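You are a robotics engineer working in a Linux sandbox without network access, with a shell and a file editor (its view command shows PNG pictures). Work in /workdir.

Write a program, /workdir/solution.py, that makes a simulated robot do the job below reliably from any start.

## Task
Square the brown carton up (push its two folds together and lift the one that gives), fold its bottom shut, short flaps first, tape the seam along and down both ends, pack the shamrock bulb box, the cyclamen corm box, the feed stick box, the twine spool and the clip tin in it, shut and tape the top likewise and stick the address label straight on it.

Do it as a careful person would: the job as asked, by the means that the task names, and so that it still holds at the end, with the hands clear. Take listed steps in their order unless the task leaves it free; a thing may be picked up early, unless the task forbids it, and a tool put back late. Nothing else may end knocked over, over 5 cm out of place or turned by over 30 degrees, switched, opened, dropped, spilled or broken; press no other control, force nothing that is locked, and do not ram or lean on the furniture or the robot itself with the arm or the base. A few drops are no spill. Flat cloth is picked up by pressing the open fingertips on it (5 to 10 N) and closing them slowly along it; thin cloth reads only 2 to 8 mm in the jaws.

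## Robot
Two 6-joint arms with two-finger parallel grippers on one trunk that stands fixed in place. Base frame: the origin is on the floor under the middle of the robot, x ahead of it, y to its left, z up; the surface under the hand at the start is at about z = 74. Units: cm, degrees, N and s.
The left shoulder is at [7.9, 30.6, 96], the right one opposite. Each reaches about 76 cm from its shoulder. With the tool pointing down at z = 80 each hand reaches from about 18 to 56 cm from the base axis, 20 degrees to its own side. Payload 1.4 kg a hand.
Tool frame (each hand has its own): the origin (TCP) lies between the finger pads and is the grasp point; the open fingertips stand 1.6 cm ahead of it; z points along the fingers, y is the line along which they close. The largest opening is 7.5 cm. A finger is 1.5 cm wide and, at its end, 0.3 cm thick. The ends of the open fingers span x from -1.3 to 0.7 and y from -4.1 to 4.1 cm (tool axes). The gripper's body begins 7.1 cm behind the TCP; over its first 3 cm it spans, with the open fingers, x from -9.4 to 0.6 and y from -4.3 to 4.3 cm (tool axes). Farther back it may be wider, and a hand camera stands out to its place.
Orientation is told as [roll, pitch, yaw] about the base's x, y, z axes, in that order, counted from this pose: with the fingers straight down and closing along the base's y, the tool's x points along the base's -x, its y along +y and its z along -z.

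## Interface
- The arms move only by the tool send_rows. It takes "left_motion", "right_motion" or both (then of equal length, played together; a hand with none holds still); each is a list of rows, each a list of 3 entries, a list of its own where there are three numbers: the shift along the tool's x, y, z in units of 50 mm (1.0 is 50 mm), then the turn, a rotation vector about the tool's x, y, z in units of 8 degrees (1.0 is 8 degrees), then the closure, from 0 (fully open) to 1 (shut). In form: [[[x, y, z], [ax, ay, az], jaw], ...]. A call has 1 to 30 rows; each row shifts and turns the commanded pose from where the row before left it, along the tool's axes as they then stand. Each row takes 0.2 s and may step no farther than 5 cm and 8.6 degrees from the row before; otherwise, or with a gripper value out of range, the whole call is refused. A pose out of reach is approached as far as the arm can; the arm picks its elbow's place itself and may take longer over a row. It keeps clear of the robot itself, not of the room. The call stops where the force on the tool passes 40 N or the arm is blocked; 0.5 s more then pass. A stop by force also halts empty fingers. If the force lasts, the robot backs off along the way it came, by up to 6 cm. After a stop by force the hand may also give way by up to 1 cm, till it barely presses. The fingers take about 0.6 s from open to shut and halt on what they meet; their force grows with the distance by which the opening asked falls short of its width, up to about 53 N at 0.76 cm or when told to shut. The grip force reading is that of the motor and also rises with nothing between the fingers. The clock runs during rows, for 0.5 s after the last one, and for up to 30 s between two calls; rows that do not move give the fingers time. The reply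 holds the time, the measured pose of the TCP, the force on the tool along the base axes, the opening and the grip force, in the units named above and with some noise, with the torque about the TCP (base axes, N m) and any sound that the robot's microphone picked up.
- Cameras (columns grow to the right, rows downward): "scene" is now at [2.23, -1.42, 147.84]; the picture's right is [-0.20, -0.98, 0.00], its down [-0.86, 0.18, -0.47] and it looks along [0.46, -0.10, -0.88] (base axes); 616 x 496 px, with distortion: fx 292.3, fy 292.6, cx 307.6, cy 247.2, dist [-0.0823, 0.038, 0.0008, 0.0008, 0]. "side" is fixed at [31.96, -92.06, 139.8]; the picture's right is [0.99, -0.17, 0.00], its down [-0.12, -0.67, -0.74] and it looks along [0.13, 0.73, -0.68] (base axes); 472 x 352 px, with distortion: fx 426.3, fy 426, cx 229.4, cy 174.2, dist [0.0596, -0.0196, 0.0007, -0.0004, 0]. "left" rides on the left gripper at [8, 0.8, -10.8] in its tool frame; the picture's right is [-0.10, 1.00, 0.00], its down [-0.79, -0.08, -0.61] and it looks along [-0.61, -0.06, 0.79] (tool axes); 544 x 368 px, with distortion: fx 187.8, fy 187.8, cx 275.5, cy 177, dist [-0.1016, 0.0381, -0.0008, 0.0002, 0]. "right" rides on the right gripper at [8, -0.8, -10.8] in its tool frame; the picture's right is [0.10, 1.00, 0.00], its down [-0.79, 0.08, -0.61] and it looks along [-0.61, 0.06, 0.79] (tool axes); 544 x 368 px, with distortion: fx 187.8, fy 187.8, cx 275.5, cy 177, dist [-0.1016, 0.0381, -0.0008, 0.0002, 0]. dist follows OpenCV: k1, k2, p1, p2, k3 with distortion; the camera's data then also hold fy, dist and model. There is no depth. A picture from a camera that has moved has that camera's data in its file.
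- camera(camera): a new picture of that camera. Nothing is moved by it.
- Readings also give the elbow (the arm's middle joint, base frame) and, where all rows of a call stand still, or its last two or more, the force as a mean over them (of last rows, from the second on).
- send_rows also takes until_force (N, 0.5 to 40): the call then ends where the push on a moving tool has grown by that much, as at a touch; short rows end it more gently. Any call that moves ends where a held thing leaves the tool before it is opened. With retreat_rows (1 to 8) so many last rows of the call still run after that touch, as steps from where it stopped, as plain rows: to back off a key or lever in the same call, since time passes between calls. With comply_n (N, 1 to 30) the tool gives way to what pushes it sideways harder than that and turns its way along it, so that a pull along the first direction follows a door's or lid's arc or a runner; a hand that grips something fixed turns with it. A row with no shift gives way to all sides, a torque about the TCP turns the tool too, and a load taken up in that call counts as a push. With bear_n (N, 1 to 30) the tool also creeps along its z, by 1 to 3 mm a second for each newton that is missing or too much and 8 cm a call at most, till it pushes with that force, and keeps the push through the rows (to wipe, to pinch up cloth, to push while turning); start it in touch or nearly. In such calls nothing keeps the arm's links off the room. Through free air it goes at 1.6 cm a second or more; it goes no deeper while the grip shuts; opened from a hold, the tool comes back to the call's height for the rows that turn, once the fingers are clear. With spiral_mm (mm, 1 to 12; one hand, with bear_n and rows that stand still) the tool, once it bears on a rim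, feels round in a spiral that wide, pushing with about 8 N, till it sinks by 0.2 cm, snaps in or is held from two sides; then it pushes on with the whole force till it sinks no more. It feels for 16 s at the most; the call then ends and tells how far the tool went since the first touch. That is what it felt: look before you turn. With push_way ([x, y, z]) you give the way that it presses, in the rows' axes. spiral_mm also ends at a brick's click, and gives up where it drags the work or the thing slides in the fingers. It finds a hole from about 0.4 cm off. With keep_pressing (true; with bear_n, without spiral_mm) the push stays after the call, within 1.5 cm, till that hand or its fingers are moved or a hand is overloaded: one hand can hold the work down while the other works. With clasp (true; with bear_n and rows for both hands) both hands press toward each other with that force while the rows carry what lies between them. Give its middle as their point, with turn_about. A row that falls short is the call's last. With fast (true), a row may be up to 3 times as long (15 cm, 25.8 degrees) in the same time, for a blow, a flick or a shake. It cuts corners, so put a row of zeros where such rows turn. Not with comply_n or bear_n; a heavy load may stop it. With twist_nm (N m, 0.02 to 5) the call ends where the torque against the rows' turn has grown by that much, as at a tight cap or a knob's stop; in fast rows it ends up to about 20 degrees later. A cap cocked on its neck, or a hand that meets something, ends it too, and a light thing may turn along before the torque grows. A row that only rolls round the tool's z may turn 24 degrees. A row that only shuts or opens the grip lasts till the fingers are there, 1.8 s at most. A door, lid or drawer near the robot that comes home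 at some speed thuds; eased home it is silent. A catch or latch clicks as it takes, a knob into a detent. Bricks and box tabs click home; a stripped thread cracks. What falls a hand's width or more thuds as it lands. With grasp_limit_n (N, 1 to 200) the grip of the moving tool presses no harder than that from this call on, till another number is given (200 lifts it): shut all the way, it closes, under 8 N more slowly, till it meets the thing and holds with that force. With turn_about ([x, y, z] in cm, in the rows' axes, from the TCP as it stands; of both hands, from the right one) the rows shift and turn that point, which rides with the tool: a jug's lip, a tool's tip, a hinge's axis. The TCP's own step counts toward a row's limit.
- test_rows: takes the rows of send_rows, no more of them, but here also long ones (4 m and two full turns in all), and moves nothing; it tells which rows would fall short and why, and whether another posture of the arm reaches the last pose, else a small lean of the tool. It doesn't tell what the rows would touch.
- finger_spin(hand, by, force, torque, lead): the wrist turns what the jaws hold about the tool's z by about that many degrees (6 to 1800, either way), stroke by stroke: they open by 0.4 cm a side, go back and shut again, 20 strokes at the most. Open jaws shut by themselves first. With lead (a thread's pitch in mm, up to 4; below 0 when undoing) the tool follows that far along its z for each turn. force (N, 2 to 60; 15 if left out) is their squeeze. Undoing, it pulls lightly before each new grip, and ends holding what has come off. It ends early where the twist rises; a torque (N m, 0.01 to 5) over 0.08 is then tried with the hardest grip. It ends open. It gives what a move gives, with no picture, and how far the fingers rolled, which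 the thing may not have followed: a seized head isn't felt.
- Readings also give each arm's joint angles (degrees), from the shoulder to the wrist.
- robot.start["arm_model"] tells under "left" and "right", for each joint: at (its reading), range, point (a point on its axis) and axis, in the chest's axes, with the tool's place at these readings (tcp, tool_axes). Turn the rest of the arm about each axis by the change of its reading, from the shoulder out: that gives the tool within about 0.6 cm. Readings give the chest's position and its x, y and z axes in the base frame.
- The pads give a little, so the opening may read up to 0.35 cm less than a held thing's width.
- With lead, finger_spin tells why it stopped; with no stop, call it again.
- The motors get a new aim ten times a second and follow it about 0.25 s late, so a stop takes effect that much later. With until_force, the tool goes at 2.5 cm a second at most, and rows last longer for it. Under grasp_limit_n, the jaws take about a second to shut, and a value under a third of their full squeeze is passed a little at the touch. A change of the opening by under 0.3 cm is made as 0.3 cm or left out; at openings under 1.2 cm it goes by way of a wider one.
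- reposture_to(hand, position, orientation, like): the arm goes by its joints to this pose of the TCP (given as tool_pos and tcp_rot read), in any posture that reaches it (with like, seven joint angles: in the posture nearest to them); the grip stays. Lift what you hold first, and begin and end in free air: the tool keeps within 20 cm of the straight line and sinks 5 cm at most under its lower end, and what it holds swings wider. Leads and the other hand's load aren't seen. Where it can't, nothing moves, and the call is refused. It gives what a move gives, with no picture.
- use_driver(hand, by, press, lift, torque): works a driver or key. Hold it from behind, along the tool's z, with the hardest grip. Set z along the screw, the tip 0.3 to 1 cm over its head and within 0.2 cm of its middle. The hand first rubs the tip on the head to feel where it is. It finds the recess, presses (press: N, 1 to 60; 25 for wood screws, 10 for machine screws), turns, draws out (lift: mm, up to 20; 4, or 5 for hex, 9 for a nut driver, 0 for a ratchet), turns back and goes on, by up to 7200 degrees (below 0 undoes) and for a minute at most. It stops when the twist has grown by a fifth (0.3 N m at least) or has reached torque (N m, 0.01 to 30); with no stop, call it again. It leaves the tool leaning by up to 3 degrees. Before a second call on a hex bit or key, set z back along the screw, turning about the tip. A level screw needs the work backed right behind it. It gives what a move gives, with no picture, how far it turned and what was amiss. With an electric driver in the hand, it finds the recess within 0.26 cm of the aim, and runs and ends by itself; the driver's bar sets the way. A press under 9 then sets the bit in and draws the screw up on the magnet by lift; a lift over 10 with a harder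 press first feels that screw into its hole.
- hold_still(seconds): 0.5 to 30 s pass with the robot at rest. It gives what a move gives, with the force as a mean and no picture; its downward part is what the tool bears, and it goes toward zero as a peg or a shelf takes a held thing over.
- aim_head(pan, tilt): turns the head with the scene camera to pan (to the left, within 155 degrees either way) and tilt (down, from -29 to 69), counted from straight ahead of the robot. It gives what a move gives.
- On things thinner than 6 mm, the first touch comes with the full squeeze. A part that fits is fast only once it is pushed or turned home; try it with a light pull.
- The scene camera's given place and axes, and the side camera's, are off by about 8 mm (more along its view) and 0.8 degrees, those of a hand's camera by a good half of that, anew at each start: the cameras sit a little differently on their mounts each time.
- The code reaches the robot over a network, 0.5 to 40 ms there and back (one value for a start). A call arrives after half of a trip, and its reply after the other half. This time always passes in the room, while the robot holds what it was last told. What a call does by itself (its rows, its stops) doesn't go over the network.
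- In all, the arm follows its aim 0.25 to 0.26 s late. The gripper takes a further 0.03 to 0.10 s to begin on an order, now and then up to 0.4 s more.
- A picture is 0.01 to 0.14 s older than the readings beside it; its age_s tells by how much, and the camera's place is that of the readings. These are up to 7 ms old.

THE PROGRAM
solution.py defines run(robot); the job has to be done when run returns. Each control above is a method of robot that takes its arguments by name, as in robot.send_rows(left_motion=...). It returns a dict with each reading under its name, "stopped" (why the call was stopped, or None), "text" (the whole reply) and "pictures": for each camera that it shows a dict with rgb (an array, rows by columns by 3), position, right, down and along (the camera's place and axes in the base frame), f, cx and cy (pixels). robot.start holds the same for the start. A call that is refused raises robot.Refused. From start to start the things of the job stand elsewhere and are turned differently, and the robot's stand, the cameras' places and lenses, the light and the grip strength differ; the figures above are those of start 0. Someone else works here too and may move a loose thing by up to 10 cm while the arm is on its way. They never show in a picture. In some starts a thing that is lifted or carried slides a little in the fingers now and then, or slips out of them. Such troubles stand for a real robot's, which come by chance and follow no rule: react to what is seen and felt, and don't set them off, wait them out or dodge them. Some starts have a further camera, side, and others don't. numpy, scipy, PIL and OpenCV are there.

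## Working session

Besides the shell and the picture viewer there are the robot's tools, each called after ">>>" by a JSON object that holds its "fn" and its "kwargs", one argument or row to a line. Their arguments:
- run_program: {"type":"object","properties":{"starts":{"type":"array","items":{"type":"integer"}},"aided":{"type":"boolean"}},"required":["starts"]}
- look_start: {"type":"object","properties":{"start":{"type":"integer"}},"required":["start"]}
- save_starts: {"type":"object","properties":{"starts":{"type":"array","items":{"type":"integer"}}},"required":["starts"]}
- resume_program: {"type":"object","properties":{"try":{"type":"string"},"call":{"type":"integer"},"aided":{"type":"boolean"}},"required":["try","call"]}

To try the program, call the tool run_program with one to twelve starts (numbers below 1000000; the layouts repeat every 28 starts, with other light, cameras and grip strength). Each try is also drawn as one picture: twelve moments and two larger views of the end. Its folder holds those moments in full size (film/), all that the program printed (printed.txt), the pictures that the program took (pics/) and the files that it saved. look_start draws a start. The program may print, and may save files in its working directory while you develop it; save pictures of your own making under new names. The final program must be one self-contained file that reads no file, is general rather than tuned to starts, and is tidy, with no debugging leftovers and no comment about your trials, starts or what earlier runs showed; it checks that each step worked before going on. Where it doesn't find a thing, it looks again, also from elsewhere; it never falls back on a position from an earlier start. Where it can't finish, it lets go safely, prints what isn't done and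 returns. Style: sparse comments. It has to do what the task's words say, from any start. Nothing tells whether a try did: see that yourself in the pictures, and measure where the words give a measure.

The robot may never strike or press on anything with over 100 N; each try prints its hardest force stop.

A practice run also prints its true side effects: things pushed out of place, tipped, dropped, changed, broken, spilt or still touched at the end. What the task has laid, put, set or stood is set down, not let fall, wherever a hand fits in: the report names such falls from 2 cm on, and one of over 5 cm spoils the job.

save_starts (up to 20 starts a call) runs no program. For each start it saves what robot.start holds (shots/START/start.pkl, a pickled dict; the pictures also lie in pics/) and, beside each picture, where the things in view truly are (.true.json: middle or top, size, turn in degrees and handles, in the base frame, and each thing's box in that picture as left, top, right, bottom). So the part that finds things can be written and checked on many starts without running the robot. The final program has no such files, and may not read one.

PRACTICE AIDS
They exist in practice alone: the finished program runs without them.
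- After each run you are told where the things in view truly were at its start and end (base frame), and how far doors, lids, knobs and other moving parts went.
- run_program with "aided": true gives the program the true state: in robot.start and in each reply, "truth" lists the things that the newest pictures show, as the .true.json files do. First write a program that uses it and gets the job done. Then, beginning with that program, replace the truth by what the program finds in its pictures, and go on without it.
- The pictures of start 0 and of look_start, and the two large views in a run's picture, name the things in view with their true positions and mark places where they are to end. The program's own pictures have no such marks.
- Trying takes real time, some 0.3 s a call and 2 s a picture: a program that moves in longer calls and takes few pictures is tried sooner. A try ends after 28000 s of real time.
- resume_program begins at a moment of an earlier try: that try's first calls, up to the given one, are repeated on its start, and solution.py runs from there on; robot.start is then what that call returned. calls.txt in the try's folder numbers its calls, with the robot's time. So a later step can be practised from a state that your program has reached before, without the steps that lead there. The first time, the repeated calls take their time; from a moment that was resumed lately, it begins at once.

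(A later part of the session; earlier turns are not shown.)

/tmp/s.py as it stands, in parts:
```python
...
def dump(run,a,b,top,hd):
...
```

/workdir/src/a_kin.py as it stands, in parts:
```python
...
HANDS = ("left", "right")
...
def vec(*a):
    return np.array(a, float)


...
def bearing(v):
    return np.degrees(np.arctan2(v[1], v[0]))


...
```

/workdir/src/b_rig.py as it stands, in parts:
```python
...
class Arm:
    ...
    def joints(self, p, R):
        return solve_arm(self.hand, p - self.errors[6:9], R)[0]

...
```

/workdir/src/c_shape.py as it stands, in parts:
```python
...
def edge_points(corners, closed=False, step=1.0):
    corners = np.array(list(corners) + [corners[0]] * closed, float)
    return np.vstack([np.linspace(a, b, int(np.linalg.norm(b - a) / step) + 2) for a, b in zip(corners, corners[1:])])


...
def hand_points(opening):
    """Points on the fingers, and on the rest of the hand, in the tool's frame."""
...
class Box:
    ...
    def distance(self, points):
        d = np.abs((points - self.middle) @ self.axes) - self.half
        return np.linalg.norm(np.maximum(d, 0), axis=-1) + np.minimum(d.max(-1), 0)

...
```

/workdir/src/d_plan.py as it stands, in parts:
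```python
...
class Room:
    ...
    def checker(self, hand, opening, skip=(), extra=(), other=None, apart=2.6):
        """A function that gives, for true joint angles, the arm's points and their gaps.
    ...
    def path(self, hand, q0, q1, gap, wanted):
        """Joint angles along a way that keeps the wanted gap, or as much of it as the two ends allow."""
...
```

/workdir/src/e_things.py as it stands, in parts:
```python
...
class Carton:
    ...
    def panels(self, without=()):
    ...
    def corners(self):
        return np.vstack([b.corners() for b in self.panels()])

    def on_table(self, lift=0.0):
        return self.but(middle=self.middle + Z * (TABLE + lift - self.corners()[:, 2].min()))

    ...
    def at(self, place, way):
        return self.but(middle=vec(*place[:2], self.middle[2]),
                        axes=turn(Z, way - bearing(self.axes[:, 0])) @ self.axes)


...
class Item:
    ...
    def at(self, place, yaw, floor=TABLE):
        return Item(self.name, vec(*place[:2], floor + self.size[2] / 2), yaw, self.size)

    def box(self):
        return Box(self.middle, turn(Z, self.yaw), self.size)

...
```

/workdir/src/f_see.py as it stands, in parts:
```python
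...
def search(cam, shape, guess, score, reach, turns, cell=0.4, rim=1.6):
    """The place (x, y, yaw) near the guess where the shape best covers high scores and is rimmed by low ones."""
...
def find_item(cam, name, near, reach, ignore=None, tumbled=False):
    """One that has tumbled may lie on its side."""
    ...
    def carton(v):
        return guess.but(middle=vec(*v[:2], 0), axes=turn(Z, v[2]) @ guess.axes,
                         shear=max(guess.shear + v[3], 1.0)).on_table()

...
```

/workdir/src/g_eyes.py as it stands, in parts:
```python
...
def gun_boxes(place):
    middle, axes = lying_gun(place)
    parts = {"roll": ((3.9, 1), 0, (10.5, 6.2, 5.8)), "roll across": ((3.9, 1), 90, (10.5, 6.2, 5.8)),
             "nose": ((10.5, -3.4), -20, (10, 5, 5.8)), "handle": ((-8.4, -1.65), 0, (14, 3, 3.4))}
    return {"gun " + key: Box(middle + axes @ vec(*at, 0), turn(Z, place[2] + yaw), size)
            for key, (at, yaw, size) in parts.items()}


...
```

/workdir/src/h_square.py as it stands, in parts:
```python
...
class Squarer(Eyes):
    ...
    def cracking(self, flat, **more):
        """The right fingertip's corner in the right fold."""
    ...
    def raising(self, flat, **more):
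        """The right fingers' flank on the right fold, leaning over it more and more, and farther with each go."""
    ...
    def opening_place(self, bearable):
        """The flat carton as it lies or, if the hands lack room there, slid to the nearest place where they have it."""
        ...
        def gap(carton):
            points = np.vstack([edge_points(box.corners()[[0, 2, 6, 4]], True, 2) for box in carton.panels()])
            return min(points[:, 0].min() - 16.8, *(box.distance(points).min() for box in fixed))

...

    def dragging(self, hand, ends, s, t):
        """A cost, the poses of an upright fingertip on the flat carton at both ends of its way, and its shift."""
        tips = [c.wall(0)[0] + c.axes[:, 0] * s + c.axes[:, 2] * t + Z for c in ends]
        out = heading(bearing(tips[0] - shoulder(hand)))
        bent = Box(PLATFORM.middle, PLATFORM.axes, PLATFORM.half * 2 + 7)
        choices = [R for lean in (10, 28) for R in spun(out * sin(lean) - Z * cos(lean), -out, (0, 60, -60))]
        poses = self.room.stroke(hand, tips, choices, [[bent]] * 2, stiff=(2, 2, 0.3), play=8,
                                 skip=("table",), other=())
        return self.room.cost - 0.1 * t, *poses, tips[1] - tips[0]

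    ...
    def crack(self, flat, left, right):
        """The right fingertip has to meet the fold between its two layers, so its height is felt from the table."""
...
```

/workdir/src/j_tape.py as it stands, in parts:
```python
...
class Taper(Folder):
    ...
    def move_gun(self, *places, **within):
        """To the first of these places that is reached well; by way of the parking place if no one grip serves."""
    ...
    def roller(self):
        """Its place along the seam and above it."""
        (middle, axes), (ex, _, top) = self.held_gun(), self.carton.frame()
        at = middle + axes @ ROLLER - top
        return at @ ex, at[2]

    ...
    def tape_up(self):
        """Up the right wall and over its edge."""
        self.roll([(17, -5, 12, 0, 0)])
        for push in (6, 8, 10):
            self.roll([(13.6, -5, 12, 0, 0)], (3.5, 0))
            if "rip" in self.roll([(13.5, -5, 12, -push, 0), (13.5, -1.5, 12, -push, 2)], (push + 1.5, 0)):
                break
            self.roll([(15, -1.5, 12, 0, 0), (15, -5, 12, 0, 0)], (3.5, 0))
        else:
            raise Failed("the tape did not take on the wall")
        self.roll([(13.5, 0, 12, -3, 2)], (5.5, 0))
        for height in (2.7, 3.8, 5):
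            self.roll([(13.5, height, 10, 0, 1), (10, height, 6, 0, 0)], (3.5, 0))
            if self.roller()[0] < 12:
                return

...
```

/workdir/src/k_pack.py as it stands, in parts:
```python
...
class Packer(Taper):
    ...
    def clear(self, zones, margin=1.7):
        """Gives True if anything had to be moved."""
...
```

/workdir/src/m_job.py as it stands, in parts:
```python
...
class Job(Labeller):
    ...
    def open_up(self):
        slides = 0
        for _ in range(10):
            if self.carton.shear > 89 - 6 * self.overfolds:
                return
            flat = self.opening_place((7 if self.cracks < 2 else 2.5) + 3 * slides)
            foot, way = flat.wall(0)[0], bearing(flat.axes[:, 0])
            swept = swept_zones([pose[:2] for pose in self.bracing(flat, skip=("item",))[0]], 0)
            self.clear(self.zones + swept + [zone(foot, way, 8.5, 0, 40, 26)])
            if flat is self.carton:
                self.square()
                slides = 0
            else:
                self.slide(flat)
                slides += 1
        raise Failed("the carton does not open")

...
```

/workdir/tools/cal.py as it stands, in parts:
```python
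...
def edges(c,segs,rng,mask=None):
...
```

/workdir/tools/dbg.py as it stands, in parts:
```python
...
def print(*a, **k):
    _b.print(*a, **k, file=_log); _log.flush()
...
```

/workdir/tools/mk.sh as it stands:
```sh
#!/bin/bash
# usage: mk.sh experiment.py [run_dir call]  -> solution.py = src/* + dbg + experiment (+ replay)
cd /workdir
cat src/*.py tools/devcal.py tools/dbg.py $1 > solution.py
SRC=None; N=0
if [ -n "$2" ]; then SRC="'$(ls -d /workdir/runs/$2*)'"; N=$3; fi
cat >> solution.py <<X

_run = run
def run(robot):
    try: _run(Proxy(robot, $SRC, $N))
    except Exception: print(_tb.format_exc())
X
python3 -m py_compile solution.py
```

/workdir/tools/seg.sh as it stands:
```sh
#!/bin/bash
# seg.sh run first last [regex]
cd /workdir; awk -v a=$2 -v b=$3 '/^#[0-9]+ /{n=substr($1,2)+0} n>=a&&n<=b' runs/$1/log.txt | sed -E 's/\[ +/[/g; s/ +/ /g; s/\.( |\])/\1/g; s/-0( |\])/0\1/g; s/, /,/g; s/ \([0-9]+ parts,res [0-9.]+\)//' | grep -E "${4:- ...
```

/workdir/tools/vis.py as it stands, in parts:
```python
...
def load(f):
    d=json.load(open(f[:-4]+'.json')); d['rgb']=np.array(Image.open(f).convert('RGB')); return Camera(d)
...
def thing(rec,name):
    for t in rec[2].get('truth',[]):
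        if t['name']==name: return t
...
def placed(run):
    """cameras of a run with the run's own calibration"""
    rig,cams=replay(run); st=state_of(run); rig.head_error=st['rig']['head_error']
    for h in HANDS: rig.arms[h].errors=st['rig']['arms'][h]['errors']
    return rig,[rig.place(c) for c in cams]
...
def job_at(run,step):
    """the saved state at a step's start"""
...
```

```bash
cd /workdir; sed -n '/^def locate/,/^def [a-z_]*(/p' src/f_see.py; cat > /tmp/t5.py <<'E'
import sys,re,os; sys.path.insert(0,'tools'); from vis import *
import vis
out=[]
for d in sorted(glob.glob('runs/1[012][0-9]_*')):
    r=os.path.basename(d)
    if not os.path.exists(d+'/rec.pkl') or not glob.glob(d+'/state*') or sorted(glob.glob(d+'*'))[0]!=d: continue
    log=open(d+'/log.txt').read()
    L=re.findall(r'#(\d+) SEE (twine spool|clip tin|feed stick box|shamrock bulb box|cyclamen corm box) by scene: .*? TRUE \[(.*?)\] y\S+ t(\S+)',log)
    L=[l for l in L if 45<float(l[3])<135 or r[:3] in('122','118')]
    if not L: continue
    rig,cams=placed(r); cams={c.n:c for c in cams}
    for n,name,p,t in L:
        p=vec(*map(float,p.split(',')))
        if p[2]>70: out.append((r,int(n),name,p,45<float(t)<135,{k:v for k,v in vars(cams[int(n)]).items() if k!='truth'}))
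pickle.dump(out,open('/tmp/items.pkl','wb')); print(len(out),sum(o[4] for o in out))
E
time python3 /tmp/t5.py
```

```text
def locate(cam, shapes, guess, reach, turns, colours, others=(), ignore=None, least=0.6, cell=0.4):
    """The place of a thing of these colours on the table and the number of its best shape, or None twice."""
    free = ~own_hand(cam) if ignore is None else ~own_hand(cam) & ~ignore
    rough = np.float32((cam.mask(*colours) - 0.3 * cam.mask("table")) * free)
    score = rough + np.float32(0.7 * cam.mask(*others, *colours) * free)
    best = (0, None, None)
    for number, shape in enumerate(shapes):
        place, _ = search(cam, shape, np.array(guess, float), rough, reach, turns, cell * 1.5)
        place, fit = search(cam, shape, vec(*place[:2], guess[2]), score, 3.5, turns, cell)
        scale = cam.K[0, 0] / np.linalg.norm(cam.pos - vec(*place[:2], TABLE))
        place, seen = refine([cam], shape, place, colours + others, (1.5, 1.5, 10),
                             [reach for reach in (15, 8, 4) if reach < 2.2 * scale] + [3, 2])
        body = covered(cam, shape(place))
        filled = (cam.mask(*colours) & body & free).sum() / max(1, (body & free).sum())
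        if seen > 0.2 and filled > least and seen + fit - 0.05 * number > best[0]:
            best = (seen + fit - 0.05 * number, place, number)
    return best[1:]


def item_shape(size):
162 15
real	1m7.403s
user	1m3.970s
sys	0m3.324s
```

```bash
cd /workdir; cat > /tmp/t6.py <<'E'
import sys,re,os; sys.path.insert(0,'tools'); import vis; from vis import *
src=open('src/f_see.py').read(); f=src[src.index('def locate'):src.index('def item_shape')].replace("        if seen > 0.2 and","        LOG.append((seen,fit,filled))\n        if seen > 0.2 and"); vis.LOG=[]; exec(f,vars(vis))
R={}
for r,n,name,p,side,cv in pickle.load(open('/tmp/items.pkl','rb')):
    c=object.__new__(Camera); vars(c).update(cv); vis.LOG.clear(); find_item(c,name,p,6,None,True); a,b=np.array(vis.LOG)
    R.setdefault((name,side),[]).append(b-a)
for k,v in sorted(R.items()):
    v=np.array(v); print(k,len(v),'seen',np.percentile(v[:,0],(0,50,100)),'fit',np.percentile(v[:,1],(0,50,100)),'sum',np.sort(v[:,0]+v[:,1])[::1 if k[1] else -1][:5])
E
time python3 /tmp/t6.py
```

```text
('clip tin', False) 32 seen [-0.36 -0.16  0.05] fit [-0.02  0.07  0.15] sum [0.17 0.12 0.11 0.11 0.11]
('cyclamen corm box', False) 28 seen [-0.26 -0.02  0.05] fit [-0.14 -0.    0.05] sum [0.09 0.05 0.04 0.03 0.02]
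('feed stick box', False) 31 seen [-0.53 -0.23  0.08] fit [-0.4  -0.11  0.12] sum [ 0.19  0.05  0.01 -0.02 -0.12]
('feed stick box', True) 8 seen [0.03 0.53 0.75] fit [0.26 0.42 0.45] sum [0.32 0.48 0.72 0.93 0.98]
('shamrock bulb box', False) 24 seen [-0.32 -0.11  0.  ] fit [-0.11 -0.    0.03] sum [-0.02 -0.03 -0.05 -0.07 -0.07]
('twine spool', False) 32 seen [-0.48 -0.25 -0.02] fit [0.07 0.15 0.21] sum [0.15 0.15 0.11 0.11 0.1 ]
('twine spool', True) 7 seen [-0.23  0.    0.12] fit [0.11 0.19 0.22] sum [-0.01  0.03  0.1   0.15  0.17]
real	0m10.052s
user	0m9.638s
sys	0m0.572s
```

```bash
cd /workdir; cat > /tmp/e.py <<'E'
import sys; sys.path.insert(0,'tools'); from sub import *
sub('f_see','''        if seen > 0.2 and filled > least and seen + fit - 0.05 * number > best[0]:
            best = (seen + fit - 0.05 * number, place, number)''','''        merit = seen + fit - number * (0.05 if cam.name in HANDS else 0.2)
        if seen > 0.2 and filled > least and merit > best[0]:
            best = (merit, place, number)''')
sub('j_tape','if self.roller()[0] < 12:','if self.roller()[0] < 11.5:')
E
python3 /tmp/e.py; cat > tools/guns.py <<'E'
import sys,re,glob,numpy as np
for p in sys.argv[1:]:
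  for d in sorted(glob.glob(f'/workdir/runs/{p}_*')):
    log=open(d+'/log.txt').read()
    L=[(np.array(list(map(float,a.split(','))))[:2],float(y)) for a,y in re.findall(r'SEE gun by.*TRUE \[(.*?)\] y(\S+)',log)]
    if len(L)<3: continue
    f=lambda a,b:f"{np.linalg.norm(a[0]-b[0]):.1f}/{(b[1]-a[1]+180)%360-180:.0f}"
    print(f"{d.split('start')[-1]}({int(d.split('start')[-1])%28}) {f(L[0],L[1])}->{f(L[0],L[-1])}",end='; ')
  print()
E
python3 tools/guns.py 108 111 116 118 122; python3 tools/cracks.py 122 | cut -c1-150
```

```text
1(1) 15.2/-96->0.7/-1; 10(10) 0.0/0->1.5/-17; 12(12) 15.4/-109->1.4/-17; 14(14) 0.0/0->0.8/-1; 15(15) 0.0/0->2.1/2; 16(16) 0.0/0->0.8/-1; 18(18) 10.5/-131->0.9/-2; 19(19) 0.0/0->8.1/-110; 21(21) 9.0/-95->0.5/0; 23(23) 0.0/0->8.7/-128; 4(4) 0.0/0->0.5/-1; 5(5) 0.0/0->11.9/-109; 
13(13) 0.0/0->1.2/-1; 19(19) 0.0/0->0.5/0; 2(2) 16.5/-92->16.5/-91; 20(20) 13.7/-153->14.2/-153; 23(23) 0.0/0->0.6/-1; 24(24) 0.0/0->0.6/-1; 25(25) 4.8/-103->0.8/-2; 26(26) 0.0/0->0.7/-1; 27(27) 9.4/-105->0.3/-1; 5(5) 0.0/0->0.4/-1; 7(7) 7.0/-115->0.5/-1; 8(8) 0.6/-1->0.9/-1; 
28(0) 13.6/-112->0.7/-2; 30(2) 13.9/-87->0.6/-1; 33(5) 0.0/0->0.4/-1; 35(7) 6.5/-114->0.3/-1; 38(10) 0.0/0->1.5/-18; 40(12) 15.1/-111->1.5/-18; 41(13) 0.0/0->1.1/-1; 45(17) 14.8/-113->0.9/-2; 48(20) 9.0/-153->9.0/-153; 49(21) 9.3/-95->0.6/0; 50(22) 0.0/0->1.3/-8; 55(27) 12.0/-93->0.6/1; 
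29(1) 15.1/-96->1.0/2; 31(3) 11.6/-126->0.8/-1; 34(6) 9.4/-122->0.7/-1; 36(8) 0.5/-1->9.9/-90; 37(9) 0.0/0->0.4/-1; 39(11) 0.0/0->0.5/0; 44(16) 0.0/0->1.0/-1; 52(24) 0.0/0->0.5/-1; 53(25) 6.2/-114->0.8/-1; 54(26) 0.0/0->0.6/-1; 56(0) 13.8/-111->0.6/-2; 69(13) 0.0/0->1.0/-1; 
149(9) 0.9/-17->1.1/-18; 155(15) 8.8/-117->0.8/-1; 168(0) 13.8/-111->0.7/-1; 169(1) 15.1/-96->0.7/-1; 170(2) 13.8/-87->0.5/-1; 171(3) 12.1/-125->12.3/-125; 172(4) 0.0/0->0.8/-2; 174(6) 9.6/-122->0.8/-1; 175(7) 6.4/-115->0.5/-1; 177(9) 0.9/-16->1.1/-16; 179(11) 0.0/0->0.2/0; 
122_start149 sh 2/2 at[ 38. -25.] -85.8 lz 75.1 touch 76.0 e+0.5 F6 before +0.5 meet +1.3 in +1.8 -> 4 2
122_start149 sh 2/2 at[ 38. -24.] -86.5 lz 75.1 touch 75.3 e-0.1 F5 before +0.4 meet +0.5 in +1.0 push l[-0.  -0.1] r[1.8 0.5] -> 8 13
122_start155 sh 2/2 at[ 48. -20.] -88.6 lz 75.1 touch 75.1 e-0.2 F3 before +0.7 meet +0.6 in +0.6 push l[-0.2  0.1] r[ 1.4 -0.1] -> 15 14
122_start168 sh 2/2 at[ 42. -36.] -88.7 lz 75.6 touch 75.6 e+0.3 F5 before +0.5 meet +0.6 in +0.4 push l[-0.3  0.6] r[ 1.  -0.1] -> 12 15
122_start169 sh 2/2 at[ 43. -19.] -98.4 lz 75.1 touch 75.0 e-0.3 F3 before +0.6 meet +0.6 in +0.3 push l[-0.2 -0. ] r[0.9 0.1] -> 18 18
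122_start170 sh 2/2 at[ 52. -31.] -96.5 lz 75.6 touch 75.4 e+0.1 F4 before +0.4 meet +0.7 in +0.9 push l[-0.6  0.6] r[1.5 0.1] -> 14 14
122_start171 sh 2/2 at[ 52. -25.] -87.6 lz 75.4 touch 75.3 e-0.0 F4 before +0.5 meet +0.5 in +0.5 push l[-0.5  0.4] r[ 1.3 -0.3] -> 16 16
122_start172 sh 2/2 at[ 50. -15.] -89.8 lz 75.1 touch 75.0 e-0.3 F4 before +0.5 meet +0.5 in +0.4 push l[-0.3  0.1] r[ 1.1 -0.2] -> 17 16
122_start174 sh 2/2 at[ 37. -35.] -86.6 lz 75.4 touch 75.6 e+0.3 F6 before +0.5 meet +0.7 in +0.9 push l[-0.   0.3] r[1.6 0.1] -> 10 13
122_start175 sh 2/2 at[ 54. -25.] -90.0 lz 75.4 touch 75.2 e-0.1 F4 before +0.5 meet +0.7 in +0.6 push l[-0.5  0.5] r[ 1.4 -0.2] -> 16 15
122_start177 sh 2/2 at[ 39. -24.] -86.6 lz 75.2 touch 75.3 e-0.0 F3 before +0.5 meet +0.6 in +0.9 push l[0.1 0. ] r[1.7 0.6] -> 9 14
122_start179 sh 2/2 at[ 41. -26.] -92.6 lz 75.3 touch 75.2 e-0.1 F4 before +0.5 meet +0.7 in +0.8 push l[-0.3  0.2] r[1.4 0.2] -> 9 15
```

```bash
cd /workdir; cat > /tmp/t7.py <<'E'
import sys; sys.path.insert(0,'tools'); from vis import *
J,rs=job_at('122_start177',1)
last=None
for i,r in enumerate(rs[:130]):
    t=thing(r,'red tape gun')
    if t and (t['yaw'],t['centre'])!=last: last=(t['yaw'],t['centre']); print(i,r[0],last)
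print('gun',J.gun,'parking',J.parking,'flat',J.carton.middle,bearing(J.carton.axes[:,0]),J.table)
def costs(f): return [round(p(f,skip=('item',))[1],1) for p in (J.bracing,J.cracking,J.raising)]
f0=J.carton; print('now',costs(f0)); f=J.opening_place(7); print('slid',f.middle,bearing(f.axes[:,0]),costs(f))
g=f0.at((39,-24),-86.6); print('came',costs(g))
gaps=J.room.checker('right',0,('table','item','feeder','poster'),(),())
ex=g.axes[:,0]; arm=J.rig.arms['right']
for name,P in (('crack',J.cracking(g)[0]),('raise',J.raising(g)[0])):
    print(name,[round(gaps(arm.joints(p,R))[1].min(),1) for p,R in [(P[0][0]+ex*3,P[0][1]),(P[3][0]+ex*4,P[3][1])]+[x[:2] for x in P]])
J.room.boxes.update(gun_boxes(J.parking)); print('parked: now',costs(f0),'came',costs(g))
E
python3 /tmp/t7.py; W=150 tools/seg.sh 122_start177 80 125 'SEE|go<' | cut -c1-130; sed -n '/def checker/,/def path/p' src/d_plan.py
```

```text
3 send_rows (7.0, [50.1, -54.7, 76.9])
85 send_rows (7.0, [50.1, -54.6, 76.9])
86 send_rows (9.0, [50.1, -54.6, 77.3])
87 send_rows (9.0, [50.2, -54.6, 77.1])
88 send_rows (9.0, [50.3, -54.6, 77.1])
89 send_rows (7.0, [50.3, -54.7, 77.1])
90 send_rows (6.0, [50.3, -54.8, 77.2])
96 send_rows (-9.0, [50.5, -55.5, 76.9])
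gun [ 50.5  -54.52   5.7 ] parking [  44.82  -64.61 -106.  ] flat [ 39.68 -26.92  74.48] -73.47647528265375 [24.91 35.38]
now [np.float64(0.1), np.float64(21.5), np.float64(0.4)]
slid [ 37.52 -23.27  74.48] -88.0 [np.float64(0.1), np.float64(1.0), np.float64(0.4)]
came [np.float64(0.1), np.float64(8.2), np.float64(0.4)]
crack [np.float64(-0.9), np.float64(5.6), np.float64(0.9), np.float64(1.4), np.float64(2.9), np.float64(6.1), np.float64(8.4), np.float64(10.6), np.float64(13.0), np.float64(15.2)]
raise [np.float64(3.2), np.float64(14.1), np.float64(3.7), np.float64(9.9), np.float64(12.5), np.float64(14.4), np.float64(14.9), np.float64(14.5), np.float64(15.3), np.float64(15.3), np.float64(14.5), np.float64(14.3), np.float64(13.0), np.float64(9.7)]
parked: now [np.float64(0.1), np.float64(15.5), np.float64(0.4)] came [np.float64(0.1), np.float64(0.0), np.float64(0.4)]
#80 201s go<square | l p[34.5 -1.4 81.7] e[0.3 0.1 0.3] a1 F[3 -1 0] o0.0
#81 205s go<square | r p[36 -48.4 82 ] e[-0.1 -0.2 0.1] a0 F[-1 4 0] o0.0
#82 SEE square<open_up carton [38.6 -24.5 74.5] way -86.6 shear 2 fits 0.59/0.00
#97 SEE see_tube<square carton [38 -22.3 75.6] way -86.7 shear 9 fits 0.67/0.00 0.65/0.00
#98 241s go<square | r p[36.9 -47.4 80.5] e[0 0.1 -0.1] a1 F[-2 2 -1] o0.0
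#106 270s go<rest | l p[26.2 46 102.1] e[0.2 0 0.1] a1 F[1 -1 0] o0.0
#111 SEE see_tube<square carton [37.4 -22.2 82.8] way -87.8 shear 88 fits 0.70/0.02 0.15/0.24 0.10/0.53
#113 299s go<carry | l p[36.8 -5.3 90.1] e[0.1 0.1 0.1] a1 F[-1 0 1] o4.79
#114 304s go<carry | r p[37.8 -39.2 89.8] e[0.1 0.2 0 ] a1 F[-2 3 1] o0.0
#115 SEE carry<bring carton [37.4 -22.2 82.8] way -87.7 shear 88 fits 0.70/0.01
#124 SEE carry<bring carton [44.3 -17.2 82.8] way -91.6 shear 88 fits 0.68/0.00
    def checker(self, hand, opening, skip=(), extra=(), other=None, apart=2.6):
        """A function that gives, for true joint angles, the arm's points and their gaps.
        The robot keeps its arms apart by their commands, so they need room there too, and more when they press."""
        errors, partner = self.rig.arms[hand].errors, self.rig.arms[HANDS[hand == "left"]]
        own = np.vstack([*hand_points(opening), self.held[hand]])
        boxes = [b for key, b in self.boxes.items() if not key.startswith(tuple(skip))] + [PLATFORM, MAST, *extra]
        axes = np.hstack([b.axes for b in boxes])
        middles = np.hstack([b.middle @ b.axes for b in boxes])
        halves = np.hstack([b.half for b in boxes])
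        balls, radii, read = shoulder(hand) - np.outer([2, 8], Z), vec(5, 5), []
        for p, R, jaw, *_ in [self.rig.goal[partner.hand]] if other is None else other:
            q, tool = partner.joints(p, R), np.vstack(hand_points(7.5 * (1 - jaw)))[::3]
            points, thick = arm_balls(partner.hand, q, np.vstack([tool, self.held[partner.hand]]))
            balls, radii = np.vstack([balls, points + partner.errors[6:9]]), np.r_[radii, thick + 1.5]
            read.append(arm_balls(partner.hand, q - partner.errors[:6], tool))

        def gaps(q):
            points, thick = (part[4:] for part in arm_balls(hand, q, own))
            points = points + errors[6:9]
            d = (np.abs(points @ axes - middles) - halves).reshape(len(points), -1, 3)
            d = np.sqrt((np.maximum(d, 0) ** 2).sum(-1)) + np.minimum(d.max(-1), 0)
            d = np.minimum(d.min(1), (cdist(points, balls) - radii).min(1))
            for at, size in read:
                d = np.minimum(d, (cdist(arm_balls(hand, q - errors[:6], own)[0][4:], at) - size).min(1) - apart)
            return points, d - thick
        return gaps

    def ease(self, hand, tip, R, point=TIP, opening=0.0, stiff=(1, 1, 1), near=None, wanted=2.0, play=90, slack=7,
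             dip=90, **more):
        """Turns the hand about its working point, as little as reach and clearance ask. Gives p, R and a cost."""
        gaps, arm = self.checker(hand, opening, **more), self.rig.arms[hand]
        ends = point + np.outer([-0.5, 0.5], Y) * opening

        def faults(v):
            axes = R @ from_rotvec(v)
            p = tip - axes @ point
            q, spare = solve_arm(hand, p - arm.errors[6:9], axes)[:2]
            points, d = gaps(q)
            away = cdist(points, ends @ axes.T + p).min(1)
            short = np.maximum(np.minimum(wanted, 0.3 * (away - 2.5)) - d, 0) * (away > 1.5)
            asked = q - arm.errors[:6]
            limits = np.maximum(np.r_[LOWEST + slack - asked, asked - HIGHEST + slack, 8 - spare,
                                      -57 * (axes[2, 2] + sin(dip))], 0)
            smooth = 0 * v if near is None else rotvec(near.T @ axes) * 0.06
            return np.r_[v * stiff * 0.05, max(np.hypot(*v[:2]) - play, 0) * 0.5, smooth, limits * 0.5,
                         2.5 * short.max(), 0.5 * np.linalg.norm(short)]

        first = np.zeros(3) if near is None else rotvec(R.T @ near) * (np.array(stiff) < 5)
        fit = least_squares(lambda u: faults(u - 1000), first + 1000, diff_step=3e-4, x_scale=10,
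                            max_nfev=15, ftol=3e-3)
        R = R @ from_rotvec(fit.x - 1000)
        return tip - R @ point, R, fit.cost

    def stroke(self, hand, tips, choices, scenes=None, after=None, **more):
        """Poses along a working point's path, from the best of several nominal orientations (one, or one a step)."""
        best = (np.inf,)
        for rank, choice in enumerate(choices):
            poses, parts, near = [], [], after
            for i, tip in enumerate(tips):
                here = dict(more, extra=scenes[i]) if scenes else more
                p, near, part = self.ease(hand, tip, choice if np.ndim(choice) == 2 else choice[i], near=near, **here)
                poses.append((p, near))
                parts.append(part)
                cost = (sum(parts) / len(tips) + max(parts)) / 2
                if cost + 0.1 * rank > best[0]:
                    break
            else:
                best = (cost + 0.1 * rank, cost, poses)
        self.cost = best[1]
        return best[2]

    def path(self, hand, q0, q1, gap, wanted):
```

```bash
cd /workdir; cat > /tmp/e.py <<'E'
import sys; sys.path.insert(0,'tools'); from sub import *
sub('e_things','''    def on_table(self, lift=0.0):''','''    def edges(self):
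        return np.vstack([edge_points(b.corners()[[0, 2, 6, 4]], True, 2) for b in self.panels()])

    def on_table(self, lift=0.0):''')
sub('h_square','''points = np.vstack([edge_points(box.corners()[[0, 2, 6, 4]], True, 2) for box in carton.panels()])''','''points = carton.edges()''')
sub('h_square','''    def dragging(self, hand''','''    def gun_hinders(self, place):
        """Whether it would touch the carton, or the hand that comes down beside the right fold."""
        p, R = self.cracking(self.carton)[0][0][:2]
        points = np.vstack([np.vstack(hand_points(0)) @ R.T + p + self.carton.axes[:, 0] * 3, self.carton.edges()])
        return min(box.distance(points).min() for box in gun_boxes(place).values()) < 1

    def dragging(self, hand''')
sub('m_job','''            if flat is self.carton:
''','''            if flat is self.carton:
                if self.gun_hinders(self.gun) and not self.gun_hinders(self.parking):
                    self.move_gun(self.parking)
''')
E
python3 /tmp/e.py; cat > /tmp/t7.py <<'E'
import sys,os; sys.path.insert(0,'tools'); from vis import *
from multiprocessing import Pool
runs={}
for d in sorted(glob.glob('runs/1[012][0-9]_*')):
    r=os.path.basename(d)
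    if r[:3] in('108','111','116','118','122') and os.path.exists(d+'/rec.pkl') and sorted(glob.glob(d+'*'))[0]==d and len(glob.glob(d+'/state*'))>1: runs[int(r.split('start')[1])%28]=r
def one(k):
    J,rs=job_at(runs[k],1); f0=J.carton; J.carton=f=J.opening_place(7); p,R=J.cracking(f)[0][0][:2]
    H=np.vstack(hand_points(0))@R.T+p+f.axes[:,0]*3
    g=lambda place:[round(float(min(b.distance(P).min() for b in gun_boxes(place).values())),1) for P in (H,f.edges())]
    return f"{k}{'s'*(f is not f0)} {g(J.gun)} {g(J.parking)}"
with Pool(2) as p: print('; '.join(p.map(one,sorted(runs))))
E
time python3 /tmp/t7.py
```

```text
0 [1.1, 9.0] [-1.4, 0.2]; 1s [3.2, 2.1] [12.1, 4.6]; 2 [1.4, 9.9] [-0.4, 0.2]; 3 [-0.3, 2.6] [-1.5, 0.2]; 4 [-0.3, 6.3] [1.4, 8.9]; 5 [-0.4, 6.3] [2.4, 9.1]; 6s [3.0, 6.1] [0.6, 0.3]; 7 [-0.4, 6.2] [-1.3, 0.2]; 8s [0.6, 2.9] [11.2, 3.0]; 9s [0.6, 4.6] [6.7, 5.3]; 10s [3.0, 6.2] [2.9, 0.2]; 11s [4.6, 3.1] [12.2, 0.3]; 12 [1.9, 7.6] [-2.5, 0.2]; 13s [1.5, 2.7] [0.0, 0.2]; 15s [0.9, 6.0] [1.2, 5.3]; 16 [-0.4, 6.2] [1.7, 7.4]; 17s [6.9, 8.2] [3.1, 0.3]; 19 [1.8, -0.5] [12.9, 0.3]; 20s [1.1, 3.1] [-1.4, 0.2]; 21s [1.1, 1.6] [2.2, 0.2]; 22 [-0.3, 6.2] [-1.2, 4.3]; 23s [6.1, 7.3] [9.2, 8.2]; 24 [2.4, 5.2] [3.6, 2.6]; 25s [1.2, 2.1] [2.3, 0.3]; 26 [-0.3, 6.3] [4.6, 7.9]; 27s [1.9, 3.3] [6.7, 3.5]
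real	0m23.218s
user	0m43.702s
sys	0m0.655s
```

```bash
cd /workdir; cat > /tmp/e.py <<'E'
import sys; sys.path.insert(0,'tools'); from sub import *
sub('h_square','''    def gun_hinders(self, place):
        """Whether it would touch the carton, or the hand that comes down beside the right fold."""''','''    def gun_gap(self, place):
        """From the gun at that place to the carton, or to the hand that comes down beside the right fold."""''')
sub('h_square','gun_boxes(place).values()) < 1','gun_boxes(place).values())')
sub('m_job','if self.gun_hinders(self.gun) and not self.gun_hinders(self.parking):','if self.gun_gap(self.gun) < 1 and self.gun_gap(self.parking) > 2.8:')
E
python3 /tmp/e.py; python3 tools/wrap.py; python3 tools/unused.py; cp -r src old/src25
tools/mk.sh exp/job.py
```

```text
unused Camera printed
unused Camera sheen
unused run
```

>>> {"fn": "run_program", "kwargs": {
  "starts": [171,173,205,180,181,184,185,187,188,189,190,194],
  "aided": true
}}

```text
start 171: the program ran to its end; ended at 1423 s after 569 calls; force stops 0; side effects: none; picture: runs/123_start171/film.png
truly, at the start (base frame, cm): shamrock bulb box middle [60.2, 28.1, 76.0], turned 102.0 degrees; brown carton inside top [47.2, -16.4, 82.8], turned -88.0 degrees; cyclamen corm box middle [46.9, 2.3, 76.0], turned 136.0 degrees; feed stick box middle [53.0, 13.8, 75.2], turned 5.0 degrees; twine spool middle [51.3, 21.6, 75.9], turned -7.0 degrees; clip tin middle [69.1, 16.1, 75.5], turned -35.0 degrees; address label middle [64.7, 3.5, 81.5], turned -85.0 degrees; brown carton front bottom flap middle [42.3, -16.6, 74.2], turned to 0.0 degrees (shut 90.0, open 0.0); brown carton left bottom flap middle [42.6, -13.1, 74.9], turned to 0.0 degrees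 (shut 90.0, open 0.0); brown carton back bottom flap middle [43.0, -33.6, 75.2], turned to 0.0 degrees (shut 90.0, open 0.0); brown carton left wall middle [51.6, -12.8, 74.9], turned to 2.0 degrees (shut 90.0, open 0.0); brown carton back wall middle [52.4, -33.2, 75.2], turned to 178.0 degrees (shut 90.0, open 0.0); brown carton left top flap middle [60.5, -12.4, 74.9], turned to 0.0 degrees (shut 90.0, open 0.0); brown carton front top flap middle [61.1, -15.9, 74.2], turned to 0.0 degrees (shut 90.0, open 0.0); brown carton back top flap middle [61.7, -32.9, 75.2], turned to 0.0 degrees (shut 90.0, open 0.0); spider plantlet middle [54.9, 63.3, 79.8], turned 90.0 degrees
truly, at the end (base frame, cm): brown carton middle [50.0, -12.2, 79.2], turned -42.0 degrees; shamrock bulb box middle [50.5, -19.5, 76.7], turned 141.0 degrees; brown carton inside top [44.2, -18.7, 74.8], turned -42.0 degrees; cyclamen corm box middle [47.3, -24.8, 76.7], turned -40.0 degrees; feed stick box middle [41.9, -10.9, 75.9], turned 137.0 degrees; twine spool middle [37.3, -15.2, 76.6], turned 149.0 degrees; clip tin middle [42.4, -19.5, 75.8], turned 9.0 degrees; address label middle [41.8, -21.8, 84.5], turned -130.0 degrees; brown carton back wall middle [38.3, -25.1, 79.2], turned to 90.0 degrees (shut 90.0, open 0.0); brown carton back top flap middle [41.2, -21.9, 84.3], turned to 90.2 degrees (shut 90.0, open 0.0); spider plantlet middle [54.9, 63.3, 79.8], turned 90.0 degrees; brown carton right top flap middle [50.0, -23.9, 83.9], turned to 90.0 degrees (shut 90.0, open 0.0); brown carton back bottom flap middle [41.2, -21.9, 74.2], turned to 90.0 degrees (shut 90.0, open 0.0)
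truly, parts that move: brown carton front bottom flap turns from 90 (shut) to 0 (open) degrees: 0 at the start, -0.7 to 90.3 on the way, 90 at the end; brown carton left bottom flap turns from 90 (shut) to 0 (open) degrees: 0 at the start, 0 to 130.7 on the way, 89.7 at the end; brown carton back bottom flap turns from 90 (shut) to 0 (open) degrees: 0 at the start, 0 to 90.3 on the way, 90 at the end; brown carton left wall turns from 90 (shut) to 0 (open) degrees: 2 at the start, 2 to 135 on the way, 90 at the end; brown carton back wall turns from 90 (shut) to 0 (open) degrees: 178 at the start, 45 to 178 on the way, 90 at the end; brown carton left top flap turns from 90 (shut) to 0 (open) degrees: 0 at the start, 0 to 127.8 on the way, 90 at the end; brown carton front top flap turns from 90 (shut) to 0 (open) degrees: 0 at the start, 0 to 90.3 on the way, 90.2 at the end; brown carton back top flap turns from 90 (shut) to 0 (open) degrees: 0 at the start, -1.5 to 90.3 on the way, 90.2 at the end

start 173: the program ran to its end; ended at 1370 s after 541 calls; force stops 0; side effects: none; picture: runs/123_start173/film.png
truly, at the start (base frame, cm): shamrock bulb box middle [36.1, 16.7, 76.0], turned 100.0 degrees; brown carton inside top [45.0, -6.5, 82.8], turned -90.0 degrees; cyclamen corm box middle [42.3, 31.1, 76.0], turned -64.0 degrees; feed stick box middle [33.5, 32.5, 75.2], turned -105.0 degrees; twine spool middle [54.3, 35.0, 75.9], turned -68.0 degrees; clip tin middle [48.1, 18.3, 75.5], turned -79.0 degrees; address label middle [59.0, 14.0, 81.5], turned -90.0 degrees; brown carton left bottom flap middle [40.5, -3.0, 74.9], turned to 0.0 degrees (shut 90.0, open 0.0); brown carton front bottom flap middle [40.1, -6.5, 74.2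], turned to 0.0 degrees (shut 90.0, open 0.0); brown carton back bottom flap middle [40.1, -23.5, 75.2], turned to 0.0 degrees (shut 90.0, open 0.0); brown carton left wall middle [49.5, -3.0, 74.9], turned to 2.0 degrees (shut 90.0, open 0.0); brown carton right bottom flap middle [40.5, -27.0, 74.5], turned to -0.0 degrees (shut 90.0, open 0.0); brown carton back wall middle [49.5, -23.5, 75.2], turned to 178.0 degrees (shut 90.0, open 0.0); brown carton right wall middle [49.5, -27.0, 74.5], turned to 2.0 degrees (shut 90.0, open 0.0); label feeder middle [61.6, 14.0, 77.7], turned -90.0 degrees; brown carton left top flap middle [58.5, -3.0, 74.9], turned to 0.0 degrees (shut 90.0, open 0.0)
truly, at the end (base frame, cm): brown carton middle [50.6, -12.2, 79.2], turned -47.0 degrees; shamrock bulb box middle [50.9, -19.5, 76.7], turned 133.0 degrees; brown carton inside top [44.2, -18.1, 74.8], turned -47.0 degrees; cyclamen corm box middle [46.5, -24.2, 76.7], turned -45.0 degrees; twine spool middle [42.4, -18.7, 76.2], turned 68.0 degrees; clip tin middle [38.3, -15.2, 76.2], turned -89.0 degrees; address label middle [40.5, -20.1, 84.5], turned -136.0 degrees; red tape gun middle [50.3, -49.5, 76.9], turned 9.0 degrees; brown carton back wall middle [37.9, -24.0, 79.2], turned to 90.2 degrees (shut 90.0, open 0.0); brown carton back top flap middle [41.1, -21.1, 84.3], turned to 90.2 degrees (shut 90.0, open 0.0); brown carton right top flap middle [49.6, -23.9, 83.9], turned to 90.0 degrees (shut 90.0, open 0.0); spider plantlet middle [49.8, 73.3, 79.8], turned 90.0 degrees; brown carton right wall middle [52.5, -27.0, 79.2], turned to 89.8 degrees (shut 90.0, open 0.0); brown carton back bottom flap middle [41.1, -21.1, 74.2], turned to 90.0 degrees (shut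 90.0, open 0.0)
truly, parts that move: brown carton left bottom flap turns from 90 (shut) to 0 (open) degrees: 0 at the start, 0 to 130.2 on the way, 89.7 at the end; brown carton front bottom flap turns from 90 (shut) to 0 (open) degrees: 0 at the start, -0.4 to 90.3 on the way, 90 at the end; brown carton back bottom flap turns from 90 (shut) to 0 (open) degrees: 0 at the start, 0 to 90.3 on the way, 90 at the end; brown carton left wall turns from 90 (shut) to 0 (open) degrees: 2 at the start, 2 to 109 on the way, 89.8 at the end; brown carton right bottom flap turns from 90 (shut) to 0 (open) degrees: -0 at the start, -0 to 130.7 on the way, 89.7 at the end; brown carton back wall turns from 90 (shut) to 0 (open) degrees: 178 at the start, 45 to 178 on the way, 90.2 at the end; brown carton right wall turns from 90 (shut) to 0 (open) degrees: 2 at the start, 2 to 135 on the way, 89.8 at the end; brown carton left top flap turns from 90 (shut) to 0 (open) degrees: 0 at the start, 0 to 126.2 on the way, 90 at the end

start 205: the program ran to its end; ended at 1352 s after 533 calls; force stops 0; side effects: none; picture: runs/123_start205/film.png
truly, at the start (base frame, cm): brown carton middle [37.0, -19.0, 74.2], turned -73.0 degrees; shamrock bulb box middle [37.9, 1.1, 76.0], turned 152.0 degrees; brown carton inside top [32.7, -20.3, 82.8], turned -73.0 degrees; cyclamen corm box middle [30.2, 27.9, 76.0], turned -170.0 degrees; feed stick box middle [41.3, 13.0, 75.2], turned 34.0 degrees; twine spool middle [52.2, 25.0, 75.9], turned -69.0 degrees; clip tin middle [62.5, 21.8, 75.5], turned 86.0 degrees; address label middle [53.4, 9.4, 81.5], turned -98.0 degrees; brown carton left wall middle [36.0, -15.7, 74.9], turned to 2.0 degrees (shut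 90.0, open 0.0); brown carton left bottom flap middle [27.4, -18.2, 74.9], turned to 0.0 degrees (shut 90.0, open 0.0); brown carton front bottom flap middle [28.0, -21.7, 74.2], turned to 0.0 degrees (shut 90.0, open 0.0); brown carton left top flap middle [44.6, -13.1, 74.9], turned to 0.0 degrees (shut 90.0, open 0.0); brown carton front top flap middle [46.0, -16.4, 74.2], turned to 0.0 degrees (shut 90.0, open 0.0); brown carton back wall middle [41.8, -35.3, 75.2], turned to 178.0 degrees (shut 90.0, open 0.0); brown carton back bottom flap middle [32.8, -38.0, 75.2], turned to 0.0 degrees (shut 90.0, open 0.0); brown carton back top flap middle [50.8, -32.7, 75.2], turned to 0.0 degrees (shut 90.0, open 0.0)
truly, at the end (base frame, cm): brown carton middle [50.2, -12.1, 79.2], turned -48.0 degrees; shamrock bulb box middle [50.4, -19.5, 76.7], turned 131.0 degrees; brown carton inside top [43.7, -17.8, 74.8], turned -48.0 degrees; feed stick box middle [42.4, -10.5, 75.9], turned -51.0 degrees; twine spool middle [41.8, -18.4, 76.2], turned 43.0 degrees; clip tin middle [37.1, -14.1, 76.2], turned 57.0 degrees; address label middle [39.7, -19.7, 84.5], turned -138.0 degrees; spider plantlet middle [44.9, 63.3, 79.8], turned 90.0 degrees; red tape gun middle [50.4, -54.8, 76.9], turned 6.0 degrees; spider plantlet middle [51.9, 63.3, 79.8], turned 90.0 degrees; brown carton back wall middle [37.2, -23.7, 79.2], turned to 90.3 degrees (shut 90.0, open 0.0); brown carton back top flap middle [40.4, -20.8, 84.3], turned to 90.2 degrees (shut 90.0, open 0.0); brown carton right top flap middle [48.9, -23.8, 83.9], turned to 89.9 degrees (shut 90.0, open 0.0); cuttings block middle [55.5, 63.5, 76.1], turned -90.0 degrees; purple cutting middle [59.0, 63.8, 79.8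], turned 90.0 degrees; brown carton right wall middle [51.8, -27.0, 79.2], turned to 89.7 degrees (shut 90.0, open 0.0)
truly, parts that move: brown carton left wall turns from 90 (shut) to 0 (open) degrees: 2 at the start, 2 to 135 on the way, 89.7 at the end; brown carton left bottom flap turns from 90 (shut) to 0 (open) degrees: 0 at the start, 0 to 130.2 on the way, 89.7 at the end; brown carton front bottom flap turns from 90 (shut) to 0 (open) degrees: 0 at the start, -0.4 to 90.3 on the way, 90 at the end; brown carton left top flap turns from 90 (shut) to 0 (open) degrees: 0 at the start, 0 to 126.7 on the way, 89.9 at the end; brown carton front top flap turns from 90 (shut) to 0 (open) degrees: 0 at the start, 0 to 90.3 on the way, 90.2 at the end; brown carton back wall turns from 90 (shut) to 0 (open) degrees: 178 at the start, 45 to 178 on the way, 90.3 at the end; brown carton back bottom flap turns from 90 (shut) to 0 (open) degrees: 0 at the start, 0 to 90.3 on the way, 90 at the end; brown carton back top flap turns from 90 (shut) to 0 (open) degrees: 0 at the start, -1.2 to 90.3 on the way, 90.2 at the end

start 180: the program ran to its end; ended at 502 s after 226 calls; force stops 0; side effects: none; picture: runs/123_start180/film.png
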